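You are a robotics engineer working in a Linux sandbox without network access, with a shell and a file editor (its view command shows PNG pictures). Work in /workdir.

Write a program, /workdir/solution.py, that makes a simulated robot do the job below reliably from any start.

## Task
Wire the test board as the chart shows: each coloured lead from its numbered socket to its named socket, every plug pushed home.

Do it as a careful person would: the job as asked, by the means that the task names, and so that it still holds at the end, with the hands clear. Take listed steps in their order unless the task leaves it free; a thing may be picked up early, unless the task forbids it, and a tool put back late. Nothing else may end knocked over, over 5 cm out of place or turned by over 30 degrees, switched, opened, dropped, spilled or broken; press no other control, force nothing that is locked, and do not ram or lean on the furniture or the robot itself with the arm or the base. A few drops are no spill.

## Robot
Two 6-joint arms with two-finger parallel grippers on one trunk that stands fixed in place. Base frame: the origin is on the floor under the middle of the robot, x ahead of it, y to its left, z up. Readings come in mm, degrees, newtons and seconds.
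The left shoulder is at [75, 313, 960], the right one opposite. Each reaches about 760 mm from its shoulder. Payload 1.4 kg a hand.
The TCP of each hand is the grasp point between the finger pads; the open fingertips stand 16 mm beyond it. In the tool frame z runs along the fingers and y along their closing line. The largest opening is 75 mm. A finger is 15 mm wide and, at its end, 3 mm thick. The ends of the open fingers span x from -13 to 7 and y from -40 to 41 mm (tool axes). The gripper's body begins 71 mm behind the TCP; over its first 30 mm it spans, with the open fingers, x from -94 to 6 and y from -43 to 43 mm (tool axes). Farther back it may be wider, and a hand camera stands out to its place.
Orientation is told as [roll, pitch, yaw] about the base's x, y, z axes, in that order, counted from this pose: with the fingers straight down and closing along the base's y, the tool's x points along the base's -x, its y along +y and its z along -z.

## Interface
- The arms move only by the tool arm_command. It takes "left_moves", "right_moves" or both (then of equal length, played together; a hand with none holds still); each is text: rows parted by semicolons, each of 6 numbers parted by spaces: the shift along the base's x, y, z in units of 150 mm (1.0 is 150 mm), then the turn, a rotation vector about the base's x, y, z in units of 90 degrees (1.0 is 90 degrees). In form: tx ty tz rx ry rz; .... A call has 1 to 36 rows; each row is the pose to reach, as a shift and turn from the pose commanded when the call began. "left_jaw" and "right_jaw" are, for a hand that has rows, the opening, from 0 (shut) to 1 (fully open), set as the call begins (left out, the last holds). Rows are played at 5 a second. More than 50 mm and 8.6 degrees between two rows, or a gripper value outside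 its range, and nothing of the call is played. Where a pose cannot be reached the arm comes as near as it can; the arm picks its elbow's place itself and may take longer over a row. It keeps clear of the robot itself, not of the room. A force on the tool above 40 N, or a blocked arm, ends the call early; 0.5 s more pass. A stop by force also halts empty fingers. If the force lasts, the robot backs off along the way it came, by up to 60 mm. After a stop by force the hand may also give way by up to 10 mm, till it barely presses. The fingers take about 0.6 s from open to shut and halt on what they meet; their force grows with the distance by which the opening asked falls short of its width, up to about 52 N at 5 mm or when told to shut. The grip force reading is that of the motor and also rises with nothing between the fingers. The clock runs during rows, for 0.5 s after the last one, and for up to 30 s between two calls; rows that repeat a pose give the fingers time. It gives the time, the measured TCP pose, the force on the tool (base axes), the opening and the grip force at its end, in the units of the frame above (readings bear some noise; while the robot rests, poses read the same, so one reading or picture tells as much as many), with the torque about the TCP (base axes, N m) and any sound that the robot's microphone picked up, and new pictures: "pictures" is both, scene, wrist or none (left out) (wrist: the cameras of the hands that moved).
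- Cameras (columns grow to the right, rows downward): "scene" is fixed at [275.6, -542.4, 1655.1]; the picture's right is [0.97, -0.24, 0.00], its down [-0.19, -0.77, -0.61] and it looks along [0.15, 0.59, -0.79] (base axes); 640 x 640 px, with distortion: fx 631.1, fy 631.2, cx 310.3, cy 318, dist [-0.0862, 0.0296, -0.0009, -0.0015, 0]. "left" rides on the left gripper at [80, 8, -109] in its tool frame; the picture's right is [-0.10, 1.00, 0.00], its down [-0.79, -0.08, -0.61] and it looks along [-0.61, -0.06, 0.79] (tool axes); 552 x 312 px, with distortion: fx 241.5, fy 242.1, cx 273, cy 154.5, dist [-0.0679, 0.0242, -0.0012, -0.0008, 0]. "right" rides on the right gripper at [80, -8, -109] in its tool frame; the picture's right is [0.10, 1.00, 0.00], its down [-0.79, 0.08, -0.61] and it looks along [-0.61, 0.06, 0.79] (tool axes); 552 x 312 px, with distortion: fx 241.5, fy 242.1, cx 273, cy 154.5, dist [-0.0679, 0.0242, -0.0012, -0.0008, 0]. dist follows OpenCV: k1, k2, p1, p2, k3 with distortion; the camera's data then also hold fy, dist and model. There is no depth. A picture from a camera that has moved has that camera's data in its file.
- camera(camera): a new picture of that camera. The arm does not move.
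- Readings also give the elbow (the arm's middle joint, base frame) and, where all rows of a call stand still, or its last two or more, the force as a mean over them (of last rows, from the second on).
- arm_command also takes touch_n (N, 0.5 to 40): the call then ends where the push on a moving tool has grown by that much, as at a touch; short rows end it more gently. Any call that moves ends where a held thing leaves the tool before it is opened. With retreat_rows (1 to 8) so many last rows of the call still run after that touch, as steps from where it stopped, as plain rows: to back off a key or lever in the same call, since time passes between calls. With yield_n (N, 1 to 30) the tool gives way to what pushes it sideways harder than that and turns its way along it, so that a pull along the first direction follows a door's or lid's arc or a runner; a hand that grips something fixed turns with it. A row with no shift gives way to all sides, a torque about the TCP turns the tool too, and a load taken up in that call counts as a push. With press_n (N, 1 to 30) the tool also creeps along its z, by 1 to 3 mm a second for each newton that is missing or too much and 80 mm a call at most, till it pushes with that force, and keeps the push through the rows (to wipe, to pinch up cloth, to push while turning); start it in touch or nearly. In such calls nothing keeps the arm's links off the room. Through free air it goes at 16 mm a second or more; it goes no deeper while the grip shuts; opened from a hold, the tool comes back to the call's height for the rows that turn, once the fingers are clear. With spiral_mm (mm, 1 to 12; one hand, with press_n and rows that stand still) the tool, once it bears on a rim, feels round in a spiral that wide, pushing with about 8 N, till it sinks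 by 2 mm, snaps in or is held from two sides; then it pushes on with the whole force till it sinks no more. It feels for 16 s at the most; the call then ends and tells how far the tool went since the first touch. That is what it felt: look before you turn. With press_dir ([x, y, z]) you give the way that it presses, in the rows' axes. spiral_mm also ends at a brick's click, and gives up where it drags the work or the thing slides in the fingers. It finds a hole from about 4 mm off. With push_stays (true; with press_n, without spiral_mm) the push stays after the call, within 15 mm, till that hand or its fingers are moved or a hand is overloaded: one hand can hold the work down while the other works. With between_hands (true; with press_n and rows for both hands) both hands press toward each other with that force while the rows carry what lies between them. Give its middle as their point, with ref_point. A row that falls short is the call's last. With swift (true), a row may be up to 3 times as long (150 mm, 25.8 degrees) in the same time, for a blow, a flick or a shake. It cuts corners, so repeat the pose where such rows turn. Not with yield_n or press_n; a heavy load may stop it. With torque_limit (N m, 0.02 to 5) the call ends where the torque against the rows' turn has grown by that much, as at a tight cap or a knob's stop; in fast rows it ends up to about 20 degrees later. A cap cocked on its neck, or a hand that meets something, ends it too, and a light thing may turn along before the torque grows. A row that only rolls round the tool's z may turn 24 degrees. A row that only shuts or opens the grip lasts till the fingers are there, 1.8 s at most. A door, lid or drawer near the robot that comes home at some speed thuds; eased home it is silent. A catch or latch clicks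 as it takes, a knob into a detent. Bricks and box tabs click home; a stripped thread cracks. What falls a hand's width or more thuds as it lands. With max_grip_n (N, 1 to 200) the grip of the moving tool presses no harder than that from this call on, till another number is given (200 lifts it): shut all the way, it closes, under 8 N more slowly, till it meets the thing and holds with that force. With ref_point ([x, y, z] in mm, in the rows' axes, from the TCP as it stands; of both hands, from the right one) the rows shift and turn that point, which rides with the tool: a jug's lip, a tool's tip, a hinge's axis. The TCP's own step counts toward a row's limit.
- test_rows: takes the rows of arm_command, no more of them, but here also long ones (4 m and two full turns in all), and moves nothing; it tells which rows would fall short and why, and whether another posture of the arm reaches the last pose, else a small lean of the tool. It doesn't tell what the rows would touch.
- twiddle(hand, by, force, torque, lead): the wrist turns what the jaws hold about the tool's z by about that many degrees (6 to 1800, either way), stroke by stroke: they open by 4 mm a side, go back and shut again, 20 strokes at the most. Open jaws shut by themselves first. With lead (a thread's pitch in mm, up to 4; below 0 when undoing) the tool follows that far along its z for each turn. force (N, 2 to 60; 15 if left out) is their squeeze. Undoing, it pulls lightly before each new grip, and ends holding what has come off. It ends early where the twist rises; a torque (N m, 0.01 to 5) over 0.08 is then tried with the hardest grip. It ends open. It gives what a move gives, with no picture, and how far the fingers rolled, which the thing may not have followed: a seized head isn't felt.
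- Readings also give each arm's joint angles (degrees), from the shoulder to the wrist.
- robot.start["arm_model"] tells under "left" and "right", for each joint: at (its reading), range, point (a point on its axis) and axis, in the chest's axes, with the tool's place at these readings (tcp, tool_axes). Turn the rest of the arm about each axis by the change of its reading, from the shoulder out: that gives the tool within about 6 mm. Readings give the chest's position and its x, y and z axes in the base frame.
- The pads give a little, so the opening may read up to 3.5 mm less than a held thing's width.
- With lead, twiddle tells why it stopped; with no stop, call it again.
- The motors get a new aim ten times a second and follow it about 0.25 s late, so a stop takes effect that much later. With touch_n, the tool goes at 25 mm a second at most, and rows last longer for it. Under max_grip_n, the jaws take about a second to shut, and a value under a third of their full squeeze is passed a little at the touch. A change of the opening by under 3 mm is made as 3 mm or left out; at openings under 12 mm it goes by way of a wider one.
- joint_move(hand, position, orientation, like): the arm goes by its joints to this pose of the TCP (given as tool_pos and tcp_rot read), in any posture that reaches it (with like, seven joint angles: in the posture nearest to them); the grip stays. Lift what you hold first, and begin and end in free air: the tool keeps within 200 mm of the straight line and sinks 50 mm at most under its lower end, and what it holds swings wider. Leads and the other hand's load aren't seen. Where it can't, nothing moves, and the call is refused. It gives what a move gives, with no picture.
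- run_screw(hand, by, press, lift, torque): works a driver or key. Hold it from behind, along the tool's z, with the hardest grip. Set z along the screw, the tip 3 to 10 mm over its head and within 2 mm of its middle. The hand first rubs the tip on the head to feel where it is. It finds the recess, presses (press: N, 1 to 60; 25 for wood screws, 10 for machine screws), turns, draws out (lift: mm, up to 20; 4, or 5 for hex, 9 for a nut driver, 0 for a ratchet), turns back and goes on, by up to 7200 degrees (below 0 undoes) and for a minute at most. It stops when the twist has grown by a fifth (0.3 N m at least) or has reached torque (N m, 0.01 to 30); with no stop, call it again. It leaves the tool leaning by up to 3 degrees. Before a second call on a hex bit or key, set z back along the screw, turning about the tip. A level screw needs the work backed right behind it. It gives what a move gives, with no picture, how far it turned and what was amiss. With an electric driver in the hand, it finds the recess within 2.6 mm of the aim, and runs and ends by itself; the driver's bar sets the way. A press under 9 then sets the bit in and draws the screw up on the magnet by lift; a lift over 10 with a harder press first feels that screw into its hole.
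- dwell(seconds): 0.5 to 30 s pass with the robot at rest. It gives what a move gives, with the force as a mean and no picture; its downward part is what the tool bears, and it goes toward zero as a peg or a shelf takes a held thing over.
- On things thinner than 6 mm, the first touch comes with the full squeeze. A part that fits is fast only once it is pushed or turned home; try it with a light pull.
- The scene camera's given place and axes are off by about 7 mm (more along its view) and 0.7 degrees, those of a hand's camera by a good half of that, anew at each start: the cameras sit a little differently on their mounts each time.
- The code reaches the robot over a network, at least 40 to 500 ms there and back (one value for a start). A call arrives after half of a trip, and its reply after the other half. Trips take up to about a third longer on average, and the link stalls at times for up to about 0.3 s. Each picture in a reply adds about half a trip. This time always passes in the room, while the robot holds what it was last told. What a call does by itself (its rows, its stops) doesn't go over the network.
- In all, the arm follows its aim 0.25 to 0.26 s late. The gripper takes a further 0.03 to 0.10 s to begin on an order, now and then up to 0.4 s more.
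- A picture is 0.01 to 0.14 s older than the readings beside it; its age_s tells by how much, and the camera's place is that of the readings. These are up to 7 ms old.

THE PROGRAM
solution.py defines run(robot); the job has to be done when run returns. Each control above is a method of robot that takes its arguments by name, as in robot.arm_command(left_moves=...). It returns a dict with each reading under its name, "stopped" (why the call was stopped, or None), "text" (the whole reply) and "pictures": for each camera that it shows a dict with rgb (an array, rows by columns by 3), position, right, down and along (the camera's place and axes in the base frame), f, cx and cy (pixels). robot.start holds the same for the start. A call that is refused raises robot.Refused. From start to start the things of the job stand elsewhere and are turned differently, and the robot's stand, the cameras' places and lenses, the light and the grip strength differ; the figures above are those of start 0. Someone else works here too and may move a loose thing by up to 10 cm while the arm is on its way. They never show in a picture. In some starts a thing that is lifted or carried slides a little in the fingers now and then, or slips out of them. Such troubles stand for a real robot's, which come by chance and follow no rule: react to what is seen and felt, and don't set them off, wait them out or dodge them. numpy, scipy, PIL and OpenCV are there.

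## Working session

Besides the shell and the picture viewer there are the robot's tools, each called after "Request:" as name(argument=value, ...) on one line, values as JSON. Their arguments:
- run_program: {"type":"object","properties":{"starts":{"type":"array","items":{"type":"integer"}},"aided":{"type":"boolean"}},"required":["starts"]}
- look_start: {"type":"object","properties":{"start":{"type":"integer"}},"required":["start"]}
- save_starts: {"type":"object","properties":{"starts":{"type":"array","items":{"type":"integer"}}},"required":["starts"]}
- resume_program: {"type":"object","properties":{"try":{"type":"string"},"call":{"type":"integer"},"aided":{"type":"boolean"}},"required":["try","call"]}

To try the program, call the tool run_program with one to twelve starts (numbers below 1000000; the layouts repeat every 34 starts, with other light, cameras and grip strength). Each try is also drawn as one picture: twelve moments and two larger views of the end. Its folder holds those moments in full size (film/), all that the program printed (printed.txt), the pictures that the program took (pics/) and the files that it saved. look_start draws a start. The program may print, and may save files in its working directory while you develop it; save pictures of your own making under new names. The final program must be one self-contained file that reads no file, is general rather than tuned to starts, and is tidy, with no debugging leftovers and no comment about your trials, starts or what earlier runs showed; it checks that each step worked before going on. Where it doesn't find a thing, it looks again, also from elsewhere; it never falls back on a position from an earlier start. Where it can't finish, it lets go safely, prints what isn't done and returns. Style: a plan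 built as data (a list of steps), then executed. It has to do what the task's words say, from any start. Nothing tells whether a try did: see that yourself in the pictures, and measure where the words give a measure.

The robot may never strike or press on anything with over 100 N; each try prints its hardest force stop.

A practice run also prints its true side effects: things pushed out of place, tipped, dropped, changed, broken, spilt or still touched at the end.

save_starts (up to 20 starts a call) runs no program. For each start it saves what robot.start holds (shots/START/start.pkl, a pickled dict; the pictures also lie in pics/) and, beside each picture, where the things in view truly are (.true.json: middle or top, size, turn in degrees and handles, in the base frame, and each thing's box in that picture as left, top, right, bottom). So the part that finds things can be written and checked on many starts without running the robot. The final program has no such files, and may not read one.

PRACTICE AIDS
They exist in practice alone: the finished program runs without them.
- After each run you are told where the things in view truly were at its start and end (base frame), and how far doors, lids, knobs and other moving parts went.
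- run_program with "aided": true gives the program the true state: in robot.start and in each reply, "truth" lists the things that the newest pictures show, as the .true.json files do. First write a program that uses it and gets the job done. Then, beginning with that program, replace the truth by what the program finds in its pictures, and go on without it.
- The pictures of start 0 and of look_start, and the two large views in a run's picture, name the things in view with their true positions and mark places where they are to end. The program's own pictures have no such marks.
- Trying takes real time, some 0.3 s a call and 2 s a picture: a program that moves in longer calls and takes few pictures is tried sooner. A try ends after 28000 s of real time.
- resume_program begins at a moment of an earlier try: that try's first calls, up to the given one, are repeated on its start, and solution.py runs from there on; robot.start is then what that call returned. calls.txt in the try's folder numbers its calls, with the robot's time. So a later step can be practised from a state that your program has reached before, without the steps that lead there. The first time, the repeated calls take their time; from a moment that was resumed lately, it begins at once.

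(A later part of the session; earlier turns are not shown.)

```bash
cd /workdir && cat src/c_see.py; cat dry.py
```

```text
# ---------------------------------------------------------------- colours
# As shares of the white of the board's labels.

COLOURS = {"red": (0.82, 0.28, 0.27), "green": (0.27, 0.64, 0.38), "blue": (0.27, 0.45, 0.80),
           "orange": (0.95, 0.55, 0.25), "purple": (0.53, 0.34, 0.74), "brown": (0.53, 0.35, 0.25),
           "white": (1.0, 1.0, 1.0), "yellow": (1.02, 0.86, 0.26)}


def label_white(view, board):
    """The colours that this picture gives to the white of the number labels."""
    spots = [mouth(Socket(False, index)) * [1, 1, 0] + [NUMBER_LABEL[:, 0].mean(), y, 0]
             for index in range(SOCKETS) for y in (-11, 11)]
    pixels = view.pixels(place(board, spots))
    return view.sample(pixels)[view.shows(pixels)]


def unlike(shades, colour, light=0.45):
    """How far shades are from a colour; brightness counts less than hue."""
    ratio = np.log((shades + 0.05) / np.add(colour, 0.05))
    level = ratio.mean(-1)
    return np.hypot(dist(ratio, level[..., None]) / 0.25, level / light)


# ---------------------------------------------------------------- the chart
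# Its frame: origin in the middle of the card's foot, z up the card, y to its left, x out of its back.

Lead = namedtuple("Lead", "colour numbered named")

CHART_LEAN, CHART_PITCH = 30.0, 50.0
CHART_CARD = ((-5.0, -220.0, 0.0), (150.0, 220.0, 320.0))
CHART_ROWS = ((83.0, 14.5), (231.0, 11.5))  # each row's height on the card, and half that of its squares
CHART_SQUARES = np.array([[(0.0, ((SOCKETS - 1) / 2 - index) * CHART_PITCH, z) for index in range(SOCKETS)]
                          for z, _ in CHART_ROWS])
CHART_PAPER = CHART_SQUARES[:, :, None] + np.array([[0, CHART_PITCH / 2, 0], [0, -CHART_PITCH / 2, 0]])


def chart_model(eye):
    rows = []
    for squares, (_, half) in zip(CHART_SQUARES, CHART_ROWS):
        for middle, side, t in itertools.product(squares, (1, -1), (-8, 8)):
            rows += [np.r_[middle + [0, side * 14.5, t], UP], np.r_[middle + [0, t, side * half], 0, 1, 0]]
    points, along = np.split(np.array(rows), 2, axis=1)
    return Edges(points, along, np.ones((len(eye), len(points))), None)


def read_chart(view, board):
    """The chart's pose, and the colour of each of its squares against its paper (nan where it doesn't show)."""
    feet = place(board, np.stack(np.mgrid[170:380:8, -260:261:8, -15:-14], -1).reshape(-1, 3))
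    found = []
    for yaw in range(-35, 36, 5):
        R = board.R @ rz(yaw) @ ry(CHART_LEAN)
        pixels = view.pixels(feet[:, None, None] + CHART_SQUARES @ R.T)
        beside = view.pixels(feet[:, None, None, None] + CHART_PAPER @ R.T)
        squares, paper = view.sample(pixels), view.sample(beside)
        contrast = dist(paper, squares[..., None, :]).min(-1) - dist(paper[..., 0, :], paper[..., 1, :])
        score = (contrast.clip(-30, 60) * view.shows(pixels) * view.shows(beside).all(-1)).sum((1, 2))
        found += [(score[k], feet[k], R) for k in np.argsort(-score)[:2]]
    _, p, R = max(found, key=lambda item: item[0])
    starts = p + CHART_PITCH * np.arange(-2, 3)[:, None] * R[:, 1]
    p, R, support = fit_poses([view], starts, np.tile(R, (5, 1, 1)), chart_model, Pose(p, R),
                              spread_of([15, 100, 8], 4, R), (6, 5, 4, 3, 2, 2))
    chart = Pose(p[support.argmax()], R[support.argmax()])
    pixels, beside = view.pixels(place(chart, CHART_SQUARES)), view.pixels(place(chart, CHART_PAPER))
    shown = view.shows(pixels) & view.shows(beside).all(-1) & (support.max() > 60)
    return chart, np.where(shown[..., None], view.sample(pixels) / view.sample(beside).mean(2), np.nan)


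def leads_of(squares):
    """The leads that the chart's two rows of coloured squares ask for; None if a square is in doubt."""
    if np.isnan(squares).any():
        return None
    costs = [np.array([unlike(row, colour) for colour in COLOURS.values()]) for row in squares]
    orders = [linear_sum_assignment(cost)[1] for cost in costs]
    if any((cost.argmin(1) != order).any() for cost, order in zip(costs, orders)):
        return None
    return [Lead(colour, Socket(False, int(low)), Socket(True, int(high))) for colour, low, high in zip(COLOURS, *orders)]


# ---------------------------------------------------------------- finding plugs

Plug = namedtuple("Plug", "pose support")

PLUG_MIDDLE = np.array([0.0, 0.0, -12.0])
PLUG_REACHES = (5, 4, 3, 2, 2, 1.5, 1.5)


def spot_plugs(view, plane, half, colour, turns, count, shaded=False):
    """Where a plane shows something like a plug: a coloured body with a black boot.

    The search covers half mm each way along the plane's x and y, with the plug turned by any of
    turns from x. Gives the bodies' middles and the ways that they point.
    """
    cell = 1.5
    flat = np.stack(np.mgrid[-half[0] - 30:half[0] + 30:cell, -half[1] - 30:half[1] + 30:cell, 0:1], -1)[:, :, 0]
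    pixels = view.pixels(place(plane, flat))
    shades, shown = view.sample(pixels) / view.white, view.shows(pixels)
    like = np.float32(np.exp(-unlike(shades, COLOURS[colour], 0.9 if shaded else 0.45) ** 2 / 2) * shown)
    dark = np.float32(np.clip((0.55 - shades.max(-1)) / 0.3, 0, 1) * shown)
    around = np.stack(np.mgrid[-30:30.1:cell, -30:30.1:cell], -1)
    scores = []
    for turn in turns:
        x, y = np.moveaxis(around @ rz(turn)[:2, :2], -1, 0)
        y = np.abs(y)

        def mean(image, inside):
            return cv2.filter2D(image, -1, np.float32(inside) / inside.sum())

        body = mean(like, (np.abs(x) < 10) & (y < 6)) - 0.6 * mean(like, (np.abs(x) < 14) & (y > 12) & (y < 17))
        boot = mean(dark, (np.abs(x + 16.5) < 3.5) & (y < 3)) - 0.7 * mean(dark, (np.abs(x + 19) < 5) & (y > 8) & (y < 12))
        if shaded and colour == "white":
            body = 1 - mean(dark, (x > -10) & (x < 20) & (y < 12)) - mean(np.float32(~shown), (np.abs(x + 17) < 8) & (y < 8))
        scores.append(np.maximum(body, 0) * (np.maximum(boot, 0) + 0.1))
    scores = np.array(scores)
    best, which = scores.max(0), scores.argmax(0)
    rows, columns = np.nonzero((best == cv2.dilate(best, np.ones((11, 11)))) & (best > 0.015))
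    return [(place(plane, flat[i, j]), plane.R @ rz(turns[which[i, j]])[:, 0])
            for i, j in sorted(zip(rows, columns), key=lambda at: -best[at])[:count]]


def plug_at(middle, tip, wide):
    """The pose of a plug from its body's middle, the way its tip points and about that of its wide side."""
    narrow = unit(np.cross(tip, wide))
    R = np.c_[np.cross(narrow, tip), narrow, tip]
    return Pose(middle - R @ PLUG_MIDDLE, R)


def fit_plug(views, starts, spread, reaches=PLUG_REACHES):
    """The best fit of a plug from several starting poses, each with this spread."""
    p, R = np.array([pose.p for pose in starts]), np.array([pose.R for pose in starts])
    p, R, support = fit_poses(views, p, R, plug_model, Pose(p, R), spread, reaches)
    best = support.argmax()
    return Plug(Pose(p[best], R[best]), support[best])


def plug_shades(view, plug):
    """The colours of a plug's body, on the face that the camera sees best, of its boot and of its tip; nan if hidden."""
    eye = (view.pose.p - plug.p) @ plug.R
    out = np.eye(3)[np.abs(eye[:2]).argmax()]
    across, face = np.cross(out, UP), out * np.sign(eye)
    shades = []
    for offset, half, heights in ((face * BODY[1], 3, (-7, -12, -17)), (face * 3, 1, (-27, -28.5, -30)),
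                                  (face * TIP[1], 1.5, (3.5, 5, 6.5))):
        points = np.array([offset + t * across + z * UP for t in (-half, 0, half) for z in heights])
        pixels = view.pixels(place(plug, points))
        shown = view.shows(pixels) & ~(box_hides(eye, points, BODY[0] - 1, BODY[1] + 1) & (half < 3))
        shades.append(np.median(view.sample(pixels)[shown], 0) / view.white if shown.sum() > 4 else np.full(3, np.nan))
    return shades


def looks_like(view, plug, colour, ground):
    """Whether what shows of a plug at this pose has the right colours, allowing for glare, and not that of the ground."""
    body, boot, end = plug_shades(view, plug)
    costs = {name: min(np.hypot(unlike(body, np.add(shade, glare)), 3 * glare) for glare in (0, 0.1, 0.2, 0.3))
             for name, shade in COLOURS.items()}
    return (costs[colour] < min(1.2, unlike(body, ground)) and min(costs, key=costs.get) == colour
            and not boot.min() > 0.5 * body.min() + 0.15 and not unlike(end, COLOURS["white"]) > 1.5)


def might_be(view, plug, colour):
    """Whether what shows of a plug at this pose has about the right hue and a dark boot, in any light."""
    body, boot, _ = plug_shades(view, plug)
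    seen, wanted = (np.divide(shade, np.mean(shade) + 0.01) - 1 for shade in (body, COLOURS[colour]))
    seen, wanted = seen - seen.mean(), wanted - wanted.mean()
    hue = dist(seen) < 0.3 if colour == "white" else unit(seen) @ unit(wanted) > 0.8 and dist(seen) > 0.18 * dist(wanted)
    return hue and not boot.min() > 0.6 * body.max() + 0.1


def lying_plugs(view, colour, middle, half, z, rough=False):
    """The plugs of one colour that lie about a place on ground of height z, the clearest first."""
    plugs = []
    for spot, tip in spot_plugs(view, Pose(np.r_[middle[:2], z + 9], np.eye(3)), half, colour, range(0, 360, 15), 5):
        starts = [plug_at(spot - 2 * UP + step * tip, rz(turn) @ tip, np.cross(UP, tip))
                  for step in (-4, 0, 4) for turn in (-10, 10)]
        plug = fit_plug([view], starts, spread_of([6, 6, 6], 15) if rough else spread_of([5, 5, 1.5], [5, 5, 12]))
        around = view.pixels(spot + np.array([rz(turn) @ [32, 0, -9] for turn in range(0, 360, 20)]))
        if (plug.support > 38 and looks_like(view, plug.pose, colour, np.median(view.sample(around), 0) / view.white)
                and all(dist(plug.pose.p, other.pose.p) > 10 for other in plugs)):
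            plugs.append(plug)
    return sorted(plugs, key=lambda plug: -plug.support)


def crossing(eyes, points, guess):
    """Where the lines from eyes through points come nearest to each other; the guess settles what they leave open."""
    across = [np.eye(3) - np.outer(way, way) for way in unit(np.subtract(points, eyes))]
    return np.linalg.solve(sum(across) + 0.002 * np.eye(3), sum(a @ eye for a, eye in zip(across, eyes)) + 0.002 * guess)


def sight_axes(view, point):
    """Axes for a plane that faces the camera at a point: x downward, z along the line of sight."""
    way = unit(point - view.pose.p)
    level = unit(np.cross(way, -UP))
    return np.c_[np.cross(level, way), level, way]


def hanging_plug(view, colour, middle, half):
    """The plug that hangs near a place, within half mm (up or down, sideways); None if there is none.

    It mostly points down, but on a kinked cable any way. Its distance and roll are rough.
    """
    def fitted(boot, ways, scales):
        sight = unit(boot - view.pose.p)
        starts = [plug_at(view.pose.p + scale * (boot - view.pose.p) + 16.5 * way, way, rotmat(roll * way) @ np.cross(way, sight))
                  for scale in scales for way in ways for roll in (0.3, 1.3, 2.3)]
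        return fit_plug([view], starts, spread_of([4, 4, 20], 9, sight_axes(view, boot)), (6, 5, 4, 3, 2, 2, 1.5, 1.5))

    facing, plugs = unit((middle - view.pose.p) * [1, 1, 0]), []
    plane = Pose(middle, np.c_[-UP, np.cross(facing, -UP), facing])
    for turns, usual in ((range(-75, 76, 15), (0, 17, -17)), (range(-180, 180, 15), range(-120, 121, 24))):
        for spot, tip in spot_plugs(view, plane, half, colour, turns, 4, True):
            ways = [tip, unit(tip + facing), unit(tip - facing)] + [plane.R @ rz(turn)[:, 0] for turn in usual]
            plug = fitted(spot - 16.5 * tip, ways, (0.9, 1.1))
            plugs += [plug, fitted(place(plug.pose, [0, 0, -28.5]), [plug.pose.R[:, 2]], (0.8, 0.9, 1.0, 1.1, 1.25))]
        plugs = [plug for plug in plugs if plug.support > 36 and might_be(view, plug.pose, colour)]
        if any(plug.support > 60 and plug.pose.R[2, 2] < -0.7 for plug in plugs):
            break
    return max(plugs, key=lambda plug: plug.support, default=None)


def roll_misfit(view, middle, rolls):
    """How badly the run of shades across a plug's body and tip suits each of these turns about its axis."""
    tip, sight = rolls[0, :, 2], middle - view.pose.p
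    across = unit(np.cross(tip, sight))
    x = np.arange(-13.0, 13.1, 0.3)
    slope = abs(unit(sight) @ tip)
    total = 0.0
    for half, radius, heights, worth in ((BODY[1], 0.9, (9 - 12 * slope) * np.linspace(-1, 1, 15), 1.0),
                                         (TIP[1], 0.3, np.linspace(15.5, 19, 5), 0.6)):
        reach = x[np.abs(x) < dist(half) + 2.5]
        profile = view.sample(view.pixels(middle + heights[:, None, None] * tip + reach[:, None] * across)).mean(0)
        corners = (half - radius) * [(1, 1, 0), (1, -1, 0), (-1, -1, 0), (-1, 1, 0)] @ np.swapaxes(rolls, 1, 2)
        depth = corners @ unit(sight)
        seen = corners @ across / (1 + depth / dist(sight))
        inner = np.take_along_axis(seen, depth.argmin(1)[:, None], 1)[:, 0] * (1 + radius / dist(half))
        edges = np.stack([seen.min(1) - radius, inner, seen.max(1) + radius], -1)
        shift, scale, blur = np.array(list(itertools.product(np.arange(-1.2, 1.3, 0.15), (0.985, 1.0, 1.015), (0.4, 0.6, 0.85)))).T[..., None, None]
        steps = ndtr((reach - (edges[:, None, :, None] * scale + shift)) / blur)
        basis = -np.diff(steps, axis=-2, prepend=1, append=0)
        alike = np.outer([0, 1, -1, 0], [0, 1, -1, 0]) * 0.3 + 1e-3 * np.eye(4)
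        pull = basis @ profile
        error = (profile ** 2).sum() - (pull * np.linalg.solve(basis @ np.swapaxes(basis, -1, -2) + alike, pull)).sum((-1, -2))
        total = total + worth * np.log(error.min(1) / len(reach) + 4)
    return total


def plug_from(views, plugs):
    """The pose of a plug that was found in pictures from different sides; its roll may be a quarter turn off."""
    eyes, middles = np.array([view.pose.p for view in views]), np.array([place(plug, PLUG_MIDDLE) for plug in plugs])
    middle = crossing(eyes, middles, middles[-1])
    sights = unit(middles - eyes)
    normals = unit(np.cross(sights, [plug.R[:, 2] for plug in plugs]))
    tip = unit(np.linalg.solve(normals.T @ normals + 0.005 * np.eye(3), plugs[-1].R[:, 2]))
    rolls = np.array([plug_at(middle, tip, plugs[-1].R[:, 0]).R @ rz(angle) for angle in range(0, 180, 3)])
    seen = [point + sight * ((middle - point) @ sight) for point, sight in zip(middles, sights)]
    misfit = sum(roll_misfit(*pair, rolls) for pair in zip(views, seen))
    return plug_at(seen[-1], tip, rolls[misfit.argmin(), :, 0])


def plug_near(view, guess, colour, doubt, depth=None, turn=3.0):
    """The plug within about doubt of a guess, or None. It lies at the guess's height, unless a doubt in depth is given."""
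    axes = sight_axes(view, guess.p) if depth else np.eye(3)
    steps = np.linspace(-doubt, doubt, 2 * int(np.ceil(doubt / 3.5)) + 1)
    p = guess.p + np.array(list(itertools.product(steps, steps, (0,)))) @ axes.T
    R = np.tile(guess.R, (len(p), 1, 1))
    p, R, support = fit_poses([view], p, R, plug_model, Pose(p, R), spread_of([3, 3, depth or 1], turn, axes), PLUG_REACHES)
    for k in np.argsort(-support)[:8]:
        if support[k] > 20 and might_be(view, Pose(p[k], R[k]), colour):
            return Plug(Pose(p[k], R[k]), support[k])
    return None


def lying_near(view, guess, colour, doubt):
    """The plug that lies near a guess, or None: flat and within doubt of it, unless it fits much better farther off or tilted."""
    flat, loose = plug_near(view, guess, colour, doubt), plug_near(view, guess, colour, doubt + 8, 5.0, 7.0)
    return flat if flat and (not loose or flat.support > loose.support - 4) else loose


def held_plug(view, tool, held, across=0.4, along=2.0, slant=1.5):
    """Where the plug sits in the fingers, from about where it sat; the numbers tell how unsure that is."""
    guess = compose(tool, held)
    closing = tool.R[:, 1]
    axes = np.c_[closing, np.cross(guess.R[:, 2], closing), guess.R[:, 2]]
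    steps, turns = (np.linspace(-1.3, 1.3, 2 * int(doubt / size) + 3) * doubt for doubt, size in ((along, 2), (slant, 5)))
    p, R = (np.array(part) for part in zip(*((guess.p + step * axes[:, 2], rotmat(np.radians(turn) * closing) @ guess.R)
                                             for step in steps for turn in turns)))
    p, R, support = fit_poses([view], p, R, plug_model, guess, spread_of([0.7, across, along], [slant, 1.5, 1.5], axes), PLUG_REACHES)
    best = support.argmax()
    return Plug(compose(inverse(tool), Pose(p[best], R[best])), support[best])
# kinematic dry run of the mid-air and plugging steps on all boards
exec(open('T.py').read())
import traceback
B=np.load('boards.npy'); J0=job_of('028_start0',88)
G=globals()
def read(s,h): return s.sent[h] if hasattr(s,'sent') else HOME[h]
Arms.read=read
V=os.environ.get('V'); NOTE=[]
def play(s,paths,opening=None,**o):
    job=JOB[0]
    if not SP: CALLS[0]=0
    CALLS[0]+=1
    if len(job.holds)==2:
        for i in range(len(next(iter(paths.values())))): SP.append(dist(*[job.boot(h,paths[h][i] if h in paths else s.aim(h)) for h in HANDS]))
    for h,p in paths.items():
        if min(s.arm[h].room(x) for x in p)<0: raise Failed('row out of reach %s %s'%(h,joints(h,p[-1])[0]))
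        s.sent[h]=s.arm[h].command(p[-1])
        if opening and h in opening: s.readings[h+'_gripper_width']=opening[h] or 15.2
        if V and not opening: print('   ',sys._getframe(2).f_code.co_name,h[0],p[-1].p,rpy(p[-1].R),'q',joints(h,p[-1])[0].round())
    s.readings['text']='snap pop'; s.t+=len(p)/5+.8
    return True
Arms.play=play; Arms.look=lambda s,h:None; Arms.settle=lambda s,h,g,*a:s.move({h:g})
Job.watch=lambda s,h,**k:None; Job.board_in=lambda s,v:s.board
def take(job,hand,part,plug):
    hold=compose(inverse(job.arms.pose(hand)),plug); job.arms.grip(hand,0); job.grips[hand]=part; job.holds[hand]=hold
    if part=='front' and SHOW: NOTE.append('%s%d'%('x' if crosswise(hold) else '=',slant_of(hold)))
    return True
Job.take=take; SHOW=os.environ.get('SHOW')
G['plug_near']=lambda v,g,*a:Plug(g,50)
def still_plug(job,hand,middle,half):
    job.P=plug_at(middle+rng.normal(0,10,3),unit(-UP+rng.normal(0,.15,3)),rz(rng.uniform(0,180))[:,0]); job.pose=compose(job.arms.pose(hand),Pose(np.array([80,0,-109.]),np.eye(3))); return job,Plug(job.P,50)
look_for_hanging=lambda job,*a:(job,Plug(job.P,50))
plug_from=lambda v,p:JOB[0].P
def lower(job,hand,board,point,h):
    job.move({hand:tool_for(board,point-3*UP,job.holds[hand])}); return 0,job.arms.pose(hand)
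gapes=lambda *a:False
_carry=carry
def carry(job,hand,poses):
    SP.clear(); _carry(job,hand,poses)
    if SHOW and len(job.holds)==2: NOTE.append('[sp%d-%d n%d B%s]'%(min(SP),max(SP),CALLS[0],(job.arms.aim(OTHER[hand]).p-job.arms.aim(hand).p).round().astype(int)))
SP=[];CALLS=[0];JOB=[None]
_meeting=meeting
def meeting(job,taker,wanted):
    r=_meeting(job,taker,wanted)
    if SHOW and job.ends_in(job.lead):
        q=joints(taker,r[taker])[0]; NOTE.append('(%d r%d z%d m%d)'%(bend(wanted,r[taker],-UP),q[5],r[taker].p[2],job.arms.margin(r,dict(hand=30,lead=30))))
    return r
rng=np.random.default_rng(int(os.environ.get('SEED',1)))
def setup(k):
    a=Arms(Fake({'left_gripper_width':30,'right_gripper_width':30,'left_contact_force':[0,0,0],'right_contact_force':[0,0,0]})); a.t=0
    for h in HANDS: a.arm[h].offset=rng.normal(0,1,6)*[.5,.5,.5,3,3,3]; a.sent[h]=a.arm[h].command(HOME[h])
    job=Job(a); job.set_board(Pose(np.r_[B[k][:2]+[-6,7],755],np.eye(3))); job.set_chart(Pose(place(job.board,[235,0,-15]),ry(30))); job.leads=J0.leads
    return job
def flipped(h,a): return compose(h,Pose(np.zeros(3),rz(a)))
if __name__=='__main__':
  for k in [int(a) for a in sys.argv[1:]]:
    out=[]; t0=time.process_time(); job=JOB[0]=setup(k); a=job.arms; plan=make_plan(job)
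    for n in range(0,136,17)[:int(os.environ.get('N',8))]:
        steps=plan[n:n+17]; h=steps[0].hand; o=OTHER[h]; job.lead=steps[0].lead; job.grips={}; job.holds={}; NOTE.clear()
        for x in HANDS: a.sent[x]=a.arm[x].command(HOME[x]); a.arm[x].hanging=np.zeros(3)
        rear=rng.random()<.5; g=h if rear else o; sl=rng.choice([-60,-65,-65,-75,-85,90,100,110]+[-50,120,136]*rear)
        job.grips[g]='rear' if rear else 'front'; job.holds[g]=flipped(hold_by(job.grips[g],sl,4.5),180*(sl>0)+90*(rng.random()<.1)); a.readings[g+'_gripper_width']=15
        a.sent[g]=a.arm[g].command(easy_on_cable(job,g,np.array([400,300*SIDE[g],1260.]),-UP)[0]); a.arm[g].hanging=-LEAD_LENGTH*UP
        name='%s%s%d/%d'%(job.lead.colour[:2],h[0].upper(),slant_of(steps[4].hold).round(),slant_of(steps[6].hold).round())
        try:
            for s in steps[2-rear:7]:
                if V: print(s.action.__name__)
                s.action(job,s)
            a.travel(HOME); out.append(name+''.join(NOTE))
        except Failed as e: out.append('\n  %s FAIL %s sl %s %s %s\n'%(name,e,sl,NOTE,[x.name for x in traceback.extract_tb(e.__traceback__)[1:]]))
    print(k,B[k][:2],' '.join(out),'%.0fs'%(time.process_time()-t0),flush=True)
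```

```bash
cd /workdir && grep -nE '^(KEEP pull_out|STEPFAIL)' runs/048_start3005/log.txt | cut -c1-170; n=$(grep -n '^KEEP pull_out' runs/048_start3005/log.txt | head -1 | cut -d: -f1); sed -n "$n,+45p" runs/048_start3005/log.txt | cut -c1-230
```

```text
690:STEPFAIL take_from_helper purple the plug was not seen in the other hand ['take_from_helper', 'hand_over']
707:STEPFAIL take_from_helper purple the plug was not seen in the other hand ['take_from_helper', 'hand_over']
745:STEPFAIL take_from_helper purple the plug could not be handed over ['take_from_helper', 'hand_over']
758:KEEP pull_out purple left call 511 real 06:47:07 t 962.3 {}
2185:STEPFAIL plug_in white the plug has slipped in the right hand ['plug_in', 'carry', 'travel', 'check_grips']
2200:KEEP pull_out white right call 1446 real 07:18:26 t 2580.7 {}
2217:STEPFAIL pull_out white the plug has slipped in the right hand ['pull_out', 'move', 'check_grips']
2227:STEPFAIL give_to_helper white an arm was stopped on its way ['give_to_helper', 'hand_over', 'travel', 'travel']
2299:KEEP pull_out white right call 1481 real 07:19:47 t 2650.4 {}
2314:STEPFAIL pull_out white its plug was missed ['pull_out', 'grip_seated']
2321:KEEP pull_out white right call 1497 real 07:20:22 t 2679.4 {}
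2335:STEPFAIL pull_out white its plug was missed ['pull_out', 'grip_seated']
KEEP pull_out purple left call 511 real 06:47:07 t 962.3 {}
  mv r t 963.6 [280.7, -429.2, 999.2] [-0.1, -0.3, -0.2] err [0.7, 0.8, -0.8] F [-2.88, 1.14, -1.79] w 34.3  
  mv l t 964.8 [280.1, 429.0, 1000.2] [-0.0, -0.2, 0.1] err [0.1, -1.0, 0.3] F [0.71, 0.16, -0.74] w 27.6  
  mv l t 968.2 [493.3, -15.2, 965.4] [-0.2, -30.1, -1.8] err [-0.3, -1.0, 3.1] F [-6.9, 5.5, -2.6] w 27.6  
  mv l t 969.8 [492.8, -15.3, 887.4] [0.1, -29.7, -1.9] err [-0.8, -1.1, 0.1] F [4.39, -3.65, 0.17] w 27.6  
  mv l t 971.7 [492.5, -15.8, 840.3] [-0.2, -30.0, -1.8] err [-1.1, -1.6, 3.0] F [0.02, 0.02, 1.62] w 27.6  
  look l 111 
fit_board 0.1s 346.52 d [0.7, 1.0, 0.8]
gapes 0.0s []
plug_near 0.0s 56.08 d [-0.1, 0.3, -0.2] turn 1.37 [522.4, -13.5, 789.3] wide 89 lean 2
seen_in 0.0s purple (True, 5) -0.22
  mv l t 974.3 [516.3, -12.7, 803.3] [0.4, -28.7, -1.6] err [0.1, -0.9, 3.3] F [-6.88, 4.72, 0.44] w 27.6  
  mv l t 975.7 [515.3, -13.5, 802.1] [0.5, -28.7, -1.7] err [0.3, -1.1, 2.3] F [-0.44, 0.2, 0.38] w 27.6  
  mv l t 977.0 [516.3, -13.7, 803.5] [0.3, -28.3, -1.6] err [1.5, -1.4, 2.8] F [-3.24, 2.42, 0.83] w 27.6  
  mv l t 979.7 [514.7, -13.6, 800.8] [0.4, -28.1, -1.6] err [-0.1, -1.3, 0.1] F [-0.76, 0.48, -0.03] w 15.3  
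  mv l t 981.1 [515.0, -14.1, 802.0] [0.4, -28.1, -1.6] err [-4.4, 1.9, -5.4] F [0.72, -0.26, -4.62] w 15.3  
  mv l t 982.4 [514.7, -15.3, 805.8] [0.4, -28.1, -1.7] err [-9.3, 3.1, -8.4] F [0.79, -0.36, -8.31] w 15.3  
  mv l t 984.6 [525.7, -20.0, 818.4] [-0.6, -30.8, -1.0] err [-3.0, 0.7, -2.6] F [-0.5, 0.39, -2.91] w 15.3  ['heard: pop']
  mv l t 985.8 [515.5, -13.8, 829.7] [0.6, -28.2, -1.7] err [0.8, -0.2, -1.0] F [0.0, -0.2, -0.6] w 15.2  
  mv l t 987.5 [515.7, -14.1, 891.1] [0.6, -28.3, -1.7] err [1.1, -0.5, 0.4] F [-8.3, 5.1, -2.0] w 15.2  
  mv l t 988.9 [515.0, -13.3, 922.5] [0.4, -28.4, -1.7] err [0.4, 0.2, 1.8] F [-4.9, 3.0, -1.0] w 15.2  
  mv l t 996.0 [515.6, -14.3, 997.3] [55.8, 25.4, -101.1] err [1.0, -0.7, -2.7] F [4.37, -5.58, -0.13] w 15.2  
  mv l t 1000.1 [515.5, -15.1, 1259.8] [109.2, 0.2, -124.7] err [0.9, -1.6, -0.2] F [-4.04, 3.17, -1.67] w 15.1  
  mv l t 1003.5 [516.8, -15.3, 1260.0] [110.0, 0.3, -124.5] err [2.1, -1.7, -0.0] F [2.2, -1.84, -0.76] w 15.0  
KEEP catch purple left call 531 real 06:47:47 t 1003.5 {'left': 'neck'}
  mv l t 1006.5 [422.8, 18.4, 1317.4] [110.0, 10.8, -163.7] err [2.8, -1.6, -2.6] F [-0.01, -0.62, -1.74] w 15.0  
  mv r t 1007.8 [280.6, -429.9, 999.1] [-0.1, -0.3, -0.3] err [0.6, 0.1, -0.9] F [0.49, -0.19, 0.19] w 74.4  
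  mv r t 1012.1 [302.5, 4.7, 1014.8] [-0.1, -74.7, 14.1] err [-0.7, -1.0, -0.6] F [-0.5, -2.35, -0.32] w 74.4  
  look r 112 
hanging_plug 0.8s exp [402.0, 30.3, 1008.8] 80.47 [386.2, -4.2, 1025.7]
  look r 113 
hanging_plug 0.6s exp [402.0, 30.3, 1008.8] 81.25 [387.4, -3.9, 1026.0]
  mv r t 1016.8 [353.0, -48.1, 1031.1] [0.1, -75.4, 51.7] err [0.0, -0.0, 1.5] F [-2.54, -1.94, -1.67] w 74.4  
  look r 114 
hanging_plug 0.5s exp [387.4, -3.9, 1026.0] 93.45 [389.3, 3.7, 1026.6]
plug_from 0.5s [383.9, -4.3, 1024.3] wide 7 lean 42
find_hanging 2.6s True
  mv r t 1019.3 [353.5, -48.2, 1031.3] [0.3, -75.3, 51.8] err [0.5, -0.1, 1.7] F [-2.64, -1.47, -1.64] w 40.3  
  mv r t 1022.7 [400.0, -69.4, 1016.4] [-79.1, -46.9, 172.5] err [0.2, 0.5, 0.5] F [-3.51, 0.24, -0.26] w 40.3  
  mv r t 1024.4 [397.6, -38.1, 1013.6] [-79.1, -46.9, 173.0] err [-1.8, -0.0, 1.6] F [-0.64, -1.28, 1.77] w 40.3  
  look r 115 
plug_near 0.1s 64.2 d [-1.0, 0.1, -2.0] turn 4.52 [382.9, -4.2, 1022.2] wide 1 lean 43
  mv r t 1026.7 [398.3, -10.3, 1005.1] [-84.0, -47.3, 173.4] err [-1.1, -0.1, 0.7] F [-0.76, -0.91, 2.1] w 40.3  
  mv r t 1028.1 [397.9, -10.6, 1004.3] [-83.9, -47.8, 173.0] err [-0.9, -0.4, -1.0] F [3.13, 0.83, -0.43] w 40.3  
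  mv r t 1029.5 [397.8, -9.7, 1005.8] [-84.0, -47.6, 173.1] err [-0.8, 0.1, -1.0] F [0.83, -0.14, -2.29] w 40.3  
  mv r t 1032.6 [398.6, -10.2, 1006.7] [-84.1, -47.5, 172.8] err [0.0, -0.3, -0.1] F [0.69, 0.44, -0.61] w 15.0  
```

```bash
cd /workdir && grep -h "pop" runs/04[2-8]*/log.txt | grep '  mv' | cut -c1-220 | head -30; sed -n 120,205p src/a_base.py
```

```text
  mv l t 1696.6 [411.2, 231.9, 811.1] [-4.5, -33.2, 4.4] err [-19.0, 2.0, -9.0] F [-2.96, 0.62, -2.4] w 15.3  ['heard: pop']
  mv l t 1704.9 [408.3, 232.4, 996.4] [-55.4, 26.1, 55.7] err [-1.6, -1.2, -3.6] F [3.03, 1.19, -0.35] w 15.3  ['heard: pop, pop']
  mv r t 1372.6 [281.8, -429.3, 1001.2] [-0.1, -0.4, -0.5] err [1.8, 0.7, 1.2] F [-2.9, 2.4, -2.0] w 28.8  ['heard: pop']
  mv l t 2149.4 [467.1, 177.8, 1258.1] [-79.6, -0.1, 32.7] err [0.8, 0.5, -1.9] F [-0.74, -0.3, -2.26] w 14.9  ['heard: pop']
  mv l t 2338.3 [467.9, 175.9, 1257.3] [-79.9, 0.3, 33.1] err [0.8, -1.4, -2.7] F [3.23, 0.52, 1.54] w 14.9  ['heard: pop']
  mv l t 1467.5 [575.0, -5.2, 825.8] [-1.9, -29.4, 1.0] err [-3.6, 0.1, -2.9] F [0.38, -0.53, -2.09] w 15.1  ['heard: pop']
  mv r t 1601.3 [575.2, -37.2, 812.5] [0.4, -27.1, 0.8] err [-8.0, -2.6, -7.0] F [1.79, 0.88, -2.13] w 15.2  ['heard: pop']
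  mv r t 1669.4 [491.4, 10.9, 826.0] [1.0, -38.1, -0.0] err [-1.6, -0.4, -2.6] F [-0.59, -0.64, -1.45] w 15.2  ['heard: pop']
  mv l t 518.9 [487.6, 172.4, 823.4] [-3.0, -31.6, 3.3] err [-1.1, 1.6, -4.8] F [0.68, -0.75, -2.57] w 15.2  ['heard: pop', 'stops so far: 2, the hardest at 52 N']
  mv r t 2938.5 [481.9, 5.0, 823.1] [0.5, -36.8, 0.9] err [-2.8, -0.0, 0.3] F [2.68, 2.82, -1.85] w 15.2  ['heard: pop', 'stops so far: 1, the hardest at 89 N']
  mv l t 984.6 [525.7, -20.0, 818.4] [-0.6, -30.8, -1.0] err [-3.0, 0.7, -2.6] F [-0.5, 0.39, -2.91] w 15.3  ['heard: pop']
  mv r t 2617.3 [527.0, 31.1, 896.2] [6.3, -30.1, -5.9] err [2.3, 1.1, -22.2] F [0.8, 0.7, 1.2] w 0.0 stopped in row 4 (right hand): the held thing left the tool; the commanded pose is now the ['heard: pop']
    swing = rz(-s * q[0])
    p2 = shoulder(hand) + 20 * swing[:, 0]
    p3 = p2 + UPPER_ARM * (swing @ ry(q[1]))[:, 2]
    p4 = p3 + swing @ ry(q[1] + q[2] - 90) @ FOREARM
    r4 = swing @ ry(q[1] + q[2] + q[3] - 180)
    wrist = p4 - WRIST_DROP * r4[:, 2]
    r5 = r4 @ rx(s * (q[4] - 90))
    R = r5 @ rz(s * q[5]) @ DOWN
    axes = np.array([-s * UP, swing[:, 1], swing[:, 1], swing[:, 1], s * r4[:, 0], s * r5[:, 2]])
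    return Pose(wrist + R @ WRIST_TO_TCP, R), axes, np.array([shoulder(hand), p2, p3, p4, wrist, wrist])


def joints(hand, pose):
    """Joint angles for a tool pose, and a number above 0 if it is too far away."""
    s = SIDE[hand]
    d = pose.p - pose.R @ WRIST_TO_TCP - shoulder(hand)
    azimuth = heading(d)
    m = rz(-azimuth) @ pose.R @ DOWN
    pitch = -np.arctan2(m[0, 2], m[2, 2])
    lean, roll = np.degrees([-np.arcsin(np.clip(m[1, 2], -1, 1)), np.arctan2(m[1, 0], m[1, 1])])
    r = np.hypot(d[0], d[1]) - 20 - WRIST_DROP * np.sin(pitch)
    z = d[2] + WRIST_DROP * np.cos(pitch)
    fore = dist(FOREARM)
    cosine = (r * r + z * z - UPPER_ARM ** 2 - fore ** 2) / (2 * UPPER_ARM * fore)
    bend = np.arccos(np.clip(cosine, -1, 1))
    q2 = np.degrees(np.arctan2(r, z) - np.arctan2(fore * np.sin(bend), UPPER_ARM + fore * np.cos(bend)))
    q3 = np.degrees(bend + np.arctan2(FOREARM[2], FOREARM[0]))
    q = np.array([-s * azimuth, q2, q3, 180 - np.degrees(pitch) - q2 - q3, 90 + s * lean, s * roll])
    return q, max(cosine - 1, 0.0)


# ---------------------------------------------------------------- pictures

class View:
    """One picture with its camera."""

    def __init__(self, picture, pose, white=None, crisp=1.0):
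        self.pose, self.white, self.crisp = pose, white, crisp
        self.rgb = np.asarray(picture["rgb"], np.float32)
        self.focal = np.array([picture["f"], picture.get("fy", picture["f"])], float)
        self.centre = np.array([picture["cx"], picture["cy"]], float)
        self.dist = np.asarray(picture.get("dist", np.zeros(5)), float)
        self.covered = np.zeros(self.rgb.shape[:2], np.uint8)

    def pixels(self, points):
        """Where points show; those behind or far beside the camera land outside the picture."""
        c = (np.asarray(points, float) - self.pose.p) @ self.pose.R
        depth = np.maximum(c[..., 2], 1e-3)
        x, y = np.clip(c[..., 0] / depth, -2, 2), np.clip(c[..., 1] / depth, -2, 2)
        k1, k2, p1, p2, k3 = self.dist
        r2 = x * x + y * y
        gain = 1 + r2 * (k1 + r2 * (k2 + r2 * k3))
        u = x * gain + 2 * p1 * x * y + p2 * (r2 + 2 * x * x)
        v = y * gain + p1 * (r2 + 2 * y * y) + 2 * p2 * x * y
        return np.stack([u, v], -1) * self.focal + self.centre

    def rays(self, pixels):
        pixels = np.asarray(pixels, float)
        K = np.array([[self.focal[0], 0, self.centre[0]], [0, self.focal[1], self.centre[1]], [0, 0, 1]])
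        flat = cv2.undistortPoints(pixels.reshape(-1, 1, 2), K, self.dist)[:, 0]
        return unit(np.c_[flat, np.ones(len(flat))] @ self.pose.R.T).reshape(pixels.shape[:-1] + (3,))

    def inside(self, pixels, margin=0.0):
        size = np.array(self.rgb.shape[1::-1])
        return ((pixels >= margin) & (pixels <= size - 1 - margin)).all(-1)

    def cover(self, corners):
        """Leaves out the part of the picture that a solid with these corners covers."""
        cv2.fillConvexPoly(self.covered, cv2.convexHull(self.pixels(corners).round().astype(np.int32)), 1)

    def cover_box(self, frame, low, high):
        corners = place(frame, np.stack(np.meshgrid(*np.linspace(low, high, 7).T), -1).reshape(-1, 3))
        near = self.inside(self.pixels(corners), -100)
        if near.any():
            self.cover(corners[near])

    def shows(self, pixels):
        return self.inside(pixels, 1) & (self.sample(pixels, self.covered) == 0)

    def sample(self, pixels, image=None):
        image = self.rgb if image is None else image
        flat = np.asarray(pixels, np.float32).reshape(-1, 2)
        grid = np.zeros((len(flat) // 1024 + 1, 1024, 2), np.float32)
        grid.reshape(-1, 2)[:len(flat)] = flat
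        values = cv2.remap(image, grid, None, cv2.INTER_LINEAR, borderMode=cv2.BORDER_REPLICATE)
        return values.reshape((-1,) + image.shape[2:])[:len(flat)].reshape(pixels.shape[:-1] + image.shape[2:])
```

```bash
cd /workdir && sed -n 2165,2232p runs/048_start3005/log.txt | cut -c1-250
```

```text
  mv l t 2530.1 [535.1, 61.5, 1047.7] [71.4, -26.4, -114.2] err [2.2, -0.6, -0.3] F [-0.58, 0.57, 0.38] w 13.1  
  mv r t 2530.1 [482.4, -29.2, 1046.3] [111.3, -73.7, -57.1] err [1.6, -0.4, -1.4] F [-2.92, -1.18, 0.61] w 25.0  
  look l 261 
held_plug 0.0s 38.44 [-10.6, -0.4, 9.1] slant 87.79 lean 62.55 centre [533.7, 38.9, 1054.7]
  look r 262 
plug_near 0.2s 46.57 d [0.1, -3.3, 2.4] turn 2.01 [533.5, 35.0, 1057.0] wide -34 lean 65
  mv r t 2533.0 [512.9, 1.1, 1050.7] [117.1, -72.5, -62.8] err [2.8, -1.7, -1.7] F [-3.97, -3.02, 0.08] w 25.0  
  look r 263 
plug_near 0.0s 37.28 d [-1.1, 2.2, 0.3] turn 1.87 [532.6, 37.1, 1057.1] wide -33 lean 66
  mv r t 2535.2 [525.1, 24.0, 1058.0] [118.8, -71.0, -64.2] err [3.9, -2.4, 0.5] F [-4.42, -3.73, 0.24] w 25.0  
  mv r t 2536.6 [524.6, 25.1, 1056.4] [118.6, -70.6, -63.8] err [4.5, -1.9, 0.9] F [-1.59, -1.93, 2.05] w 25.0  
  mv r t 2542.1 [523.7, 25.9, 1055.8] [118.2, -70.2, -63.3] err [3.6, -1.1, 0.3] F [0.73, -0.98, 0.33] w 15.3  
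  mv l t 2543.9 [536.0, 63.1, 1047.9] [71.5, -26.4, -113.9] err [3.2, 1.0, -0.0] F [-2.14, 1.42, -0.71] w 26.1  
  mv l t 2545.5 [480.2, 96.5, 1070.6] [72.4, -26.7, -114.9] err [3.9, -2.1, 3.3] F [3.5, -2.1, 0.7] w 26.1  
  look r 264 
held_plug 0.0s 40.51 [10.5, 0.3, 28.4] slant 35.07 lean 66.77 centre [532.9, 42.9, 1054.6]
  mv l t 2551.1 [283.3, 427.1, 1003.0] [0.1, -0.4, 0.1] err [3.3, -2.9, 3.0] F [-1.45, -0.69, -1.23] w 26.1  
KEEP plug_in white right call 1431 real 07:17:59 t 2551.1 {'right': 'neck'}
  mv r t 2555.1 [420.0, -53.3, 962.5] [0.2, -35.2, -1.4] err [2.6, 1.1, 1.2] F [-4.1, -3.3, -0.2] w 4.4  
  mv r t 2557.2 [418.5, -53.9, 858.1] [-0.1, -35.0, -1.4] err [1.1, 0.5, 1.9] F [-0.53, -0.17, 1.39] w 4.4  
STEPFAIL plug_in white the plug has slipped in the right hand ['plug_in', 'carry', 'travel', 'check_grips']
  mv l t 2558.6 [283.2, 427.1, 1002.9] [0.1, -0.4, 0.1] err [3.2, -2.9, 2.9] F [0.23, 0.17, 0.22] w 26.1  
  mv r t 2560.5 [419.6, -54.1, 960.0] [-0.1, -35.0, -1.4] err [2.2, 0.3, -1.2] F [0.2, 0.3, -0.4] w 4.4  
  mv r t 2562.9 [362.7, -14.4, 968.9] [14.6, -10.1, 15.2] err [3.1, -0.4, 0.8] F [-5.5, -1.2, 0.4] w 4.3  
  mv r t 2564.1 [331.4, -8.5, 961.7] [21.1, -3.6, 13.2] err [3.1, -1.2, -1.6] F [5.9, 4.3, 1.0] w 4.3  
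  mv r t 2565.2 [340.3, -7.5, 949.8] [19.6, -0.9, 15.8] err [3.9, 0.4, -0.2] F [-5.6, -2.7, 0.4] w 4.3  
  mv r t 2567.6 [339.3, -8.1, 816.0] [19.6, -0.5, 15.8] err [3.0, -0.2, 1.0] F [-0.06, 0.23, 1.43] w 4.3  
  mv r t 2569.3 [339.0, -8.5, 814.9] [19.5, -0.4, 15.9] err [2.7, -0.6, -0.1] F [-1.86, -1.12, 1.33] w 34.3  
  mv r t 2570.9 [343.8, -28.4, 868.7] [19.7, 0.1, 16.0] err [1.6, -0.9, -2.6] F [0.7, 0.8, -2.6] w 34.3  
put_down 0.3s right
  mv r t 2572.4 [343.9, -28.4, 868.8] [19.7, 0.1, 16.0] err [1.7, -0.9, -2.5] F [0.58, 1.03, -1.91] w 34.3  
  mv l t 2574.3 [283.2, 427.0, 1002.9] [0.1, -0.4, 0.1] err [3.2, -3.0, 2.9] F [0.02, -0.04, -0.14] w 34.1  
  mv l t 2575.7 [283.2, 427.0, 1002.9] [0.1, -0.4, 0.1] err [3.2, -3.0, 2.9] F [-0.08, 0.03, -0.1] w 34.1  
  mv r t 2577.3 [344.8, -28.2, 974.8] [19.7, -0.0, 16.1] err [2.6, -0.6, -1.6] F [-2.1, -0.9, -1.6] w 34.3  
  mv r t 2580.7 [282.6, -429.3, 1001.2] [-0.1, -0.4, -0.3] err [2.6, 0.7, 1.2] F [-1.68, 0.08, -1.09] w 34.3  
KEEP pull_out white right call 1446 real 07:18:26 t 2580.7 {}
  mv l t 2582.1 [283.2, 427.1, 1002.9] [0.1, -0.4, 0.1] err [3.2, -2.9, 2.9] F [0.01, -0.2, 0.22] w 34.1  
  mv r t 2583.2 [282.0, -429.3, 1000.7] [0.0, -0.4, -0.4] err [2.0, 0.7, 0.7] F [2.21, -0.66, 0.96] w 28.3  
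  mv r t 2586.7 [498.1, 29.4, 950.2] [1.2, -30.7, -1.9] err [3.4, 1.7, 2.9] F [-5.0, -4.1, -1.4] w 28.3  
  mv r t 2588.2 [494.0, 27.2, 884.0] [-0.3, -29.3, -1.1] err [-0.7, -0.5, -3.3] F [6.49, 6.09, -0.04] w 28.3  
  mv r t 2590.1 [496.3, 28.0, 839.9] [0.3, -29.9, -1.5] err [1.6, 0.2, 2.6] F [-0.23, 0.03, 1.7] w 28.3  
  look r 265 
fit_board 0.2s 91.24 d [-1.3, -1.9, -0.6]
gapes 0.0s []
plug_near 0.0s 47.05 d [0.3, -0.4, 0.7] turn 3.97 [522.4, 24.1, 786.9] wide 87 lean 4
seen_in 0.0s white (True, 4) 0.71
  mv r t 2592.7 [515.7, 25.8, 803.2] [4.4, -27.5, -4.6] err [2.0, 2.4, 4.9] F [-7.67, -4.86, 4.12] w 28.3  
  mv r t 2594.0 [515.6, 26.1, 801.7] [4.6, -27.2, -5.0] err [2.2, 4.7, 5.5] F [-5.99, -3.36, 4.77] w 28.3  
  mv r t 2595.3 [515.9, 25.7, 800.5] [4.7, -27.2, -5.1] err [2.7, 6.6, 5.0] F [-4.28, -1.52, 4.45] w 28.3  
  mv r t 2598.1 [515.2, 24.5, 799.7] [4.1, -27.3, -4.7] err [2.1, 5.4, 4.2] F [-3.1, -0.94, 4.26] w 15.6  
  mv r t 2599.6 [516.3, 25.0, 802.1] [4.3, -27.1, -4.7] err [-3.7, -2.3, -4.4] F [-7.98, -5.61, -4.68] w 15.6  
  mv r t 2601.0 [516.4, 26.6, 808.4] [4.5, -27.2, -4.5] err [-8.3, -3.4, -5.0] F [-2.25, -0.53, -1.1] w 16.6  
STEPFAIL pull_out white the plug has slipped in the right hand ['pull_out', 'move', 'check_grips']
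  mv l t 2602.5 [283.1, 427.1, 1002.9] [0.1, -0.4, 0.1] err [3.1, -2.9, 2.9] F [0.11, -0.29, 0.2] w 34.1  
  mv l t 2603.9 [283.1, 427.1, 1002.8] [0.1, -0.4, 0.1] err [3.1, -2.9, 2.8] F [0.09, 0.04, -0.11] w 34.1  
KEEP give_to_helper white right call 1460 real 07:18:59 t 2603.9 {'right': 'rear'}
  look r 266 
held_plug 0.1s 27.59 [7.4, 0.5, 24.9] slant 36.27 lean 9.52 centre [524.7, 27.9, 797.4]
  mv l t 2605.4 [282.9, 427.3, 1002.8] [0.1, -0.4, 0.1] err [2.9, -2.7, 2.8] F [0.03, -0.2, -0.02] w 30.2  
  mv l t 2606.4 [282.9, 427.3, 1002.8] [0.1, -0.4, 0.1] err [2.9, -2.7, 2.8] F [-0.13, -0.13, -0.17] w 30.2  
meeting 8.8s left [522.4, 86.4, 1047.7] [38.1, -31.7, -123.0] 34.94 right [515.1, 49.4, 1049.4] [-95.1, -58.2, 175.4] 30.27 margin 38.49
  mv r t 2617.3 [527.0, 31.1, 896.2] [6.3, -30.1, -5.9] err [2.3, 1.1, -22.2] F [0.8, 0.7, 1.2] w 0.0 stopped in row 4 (right hand): the held thing left the tool; the commanded pose is now the ['heard: pop']
STEPFAIL give_to_helper white an arm was stopped on its way ['give_to_helper', 'hand_over', 'travel', 'travel']
  mv r t 2619.5 [526.1, 30.8, 894.7] [6.2, -30.0, -5.8] err [-0.9, -0.3, -1.5] F [3.35, 2.9, 1.28] w 34.1  
  mv l t 2621.0 [282.9, 427.3, 1002.8] [0.1, -0.4, 0.1] err [2.9, -2.7, 2.8] F [0.03, -0.15, 0.14] w 34.1  
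  mv l t 2622.4 [282.9, 427.3, 1002.8] [0.1, -0.4, 0.1] err [2.9, -2.7, 2.8] F [-0.04, -0.21, 0.08] w 34.1  
  mv r t 2623.4 [527.5, 31.5, 911.6] [6.7, -30.5, -6.1] err [0.5, 0.4, 0.5] F [-6.8, -5.6, -1.7] w 34.1  
  mv r t 2627.4 [279.9, -429.5, 999.0] [0.1, -0.3, -0.3] err [-0.1, 0.5, -1.0] F [-2.75, 0.63, -1.49] w 34.1  
```

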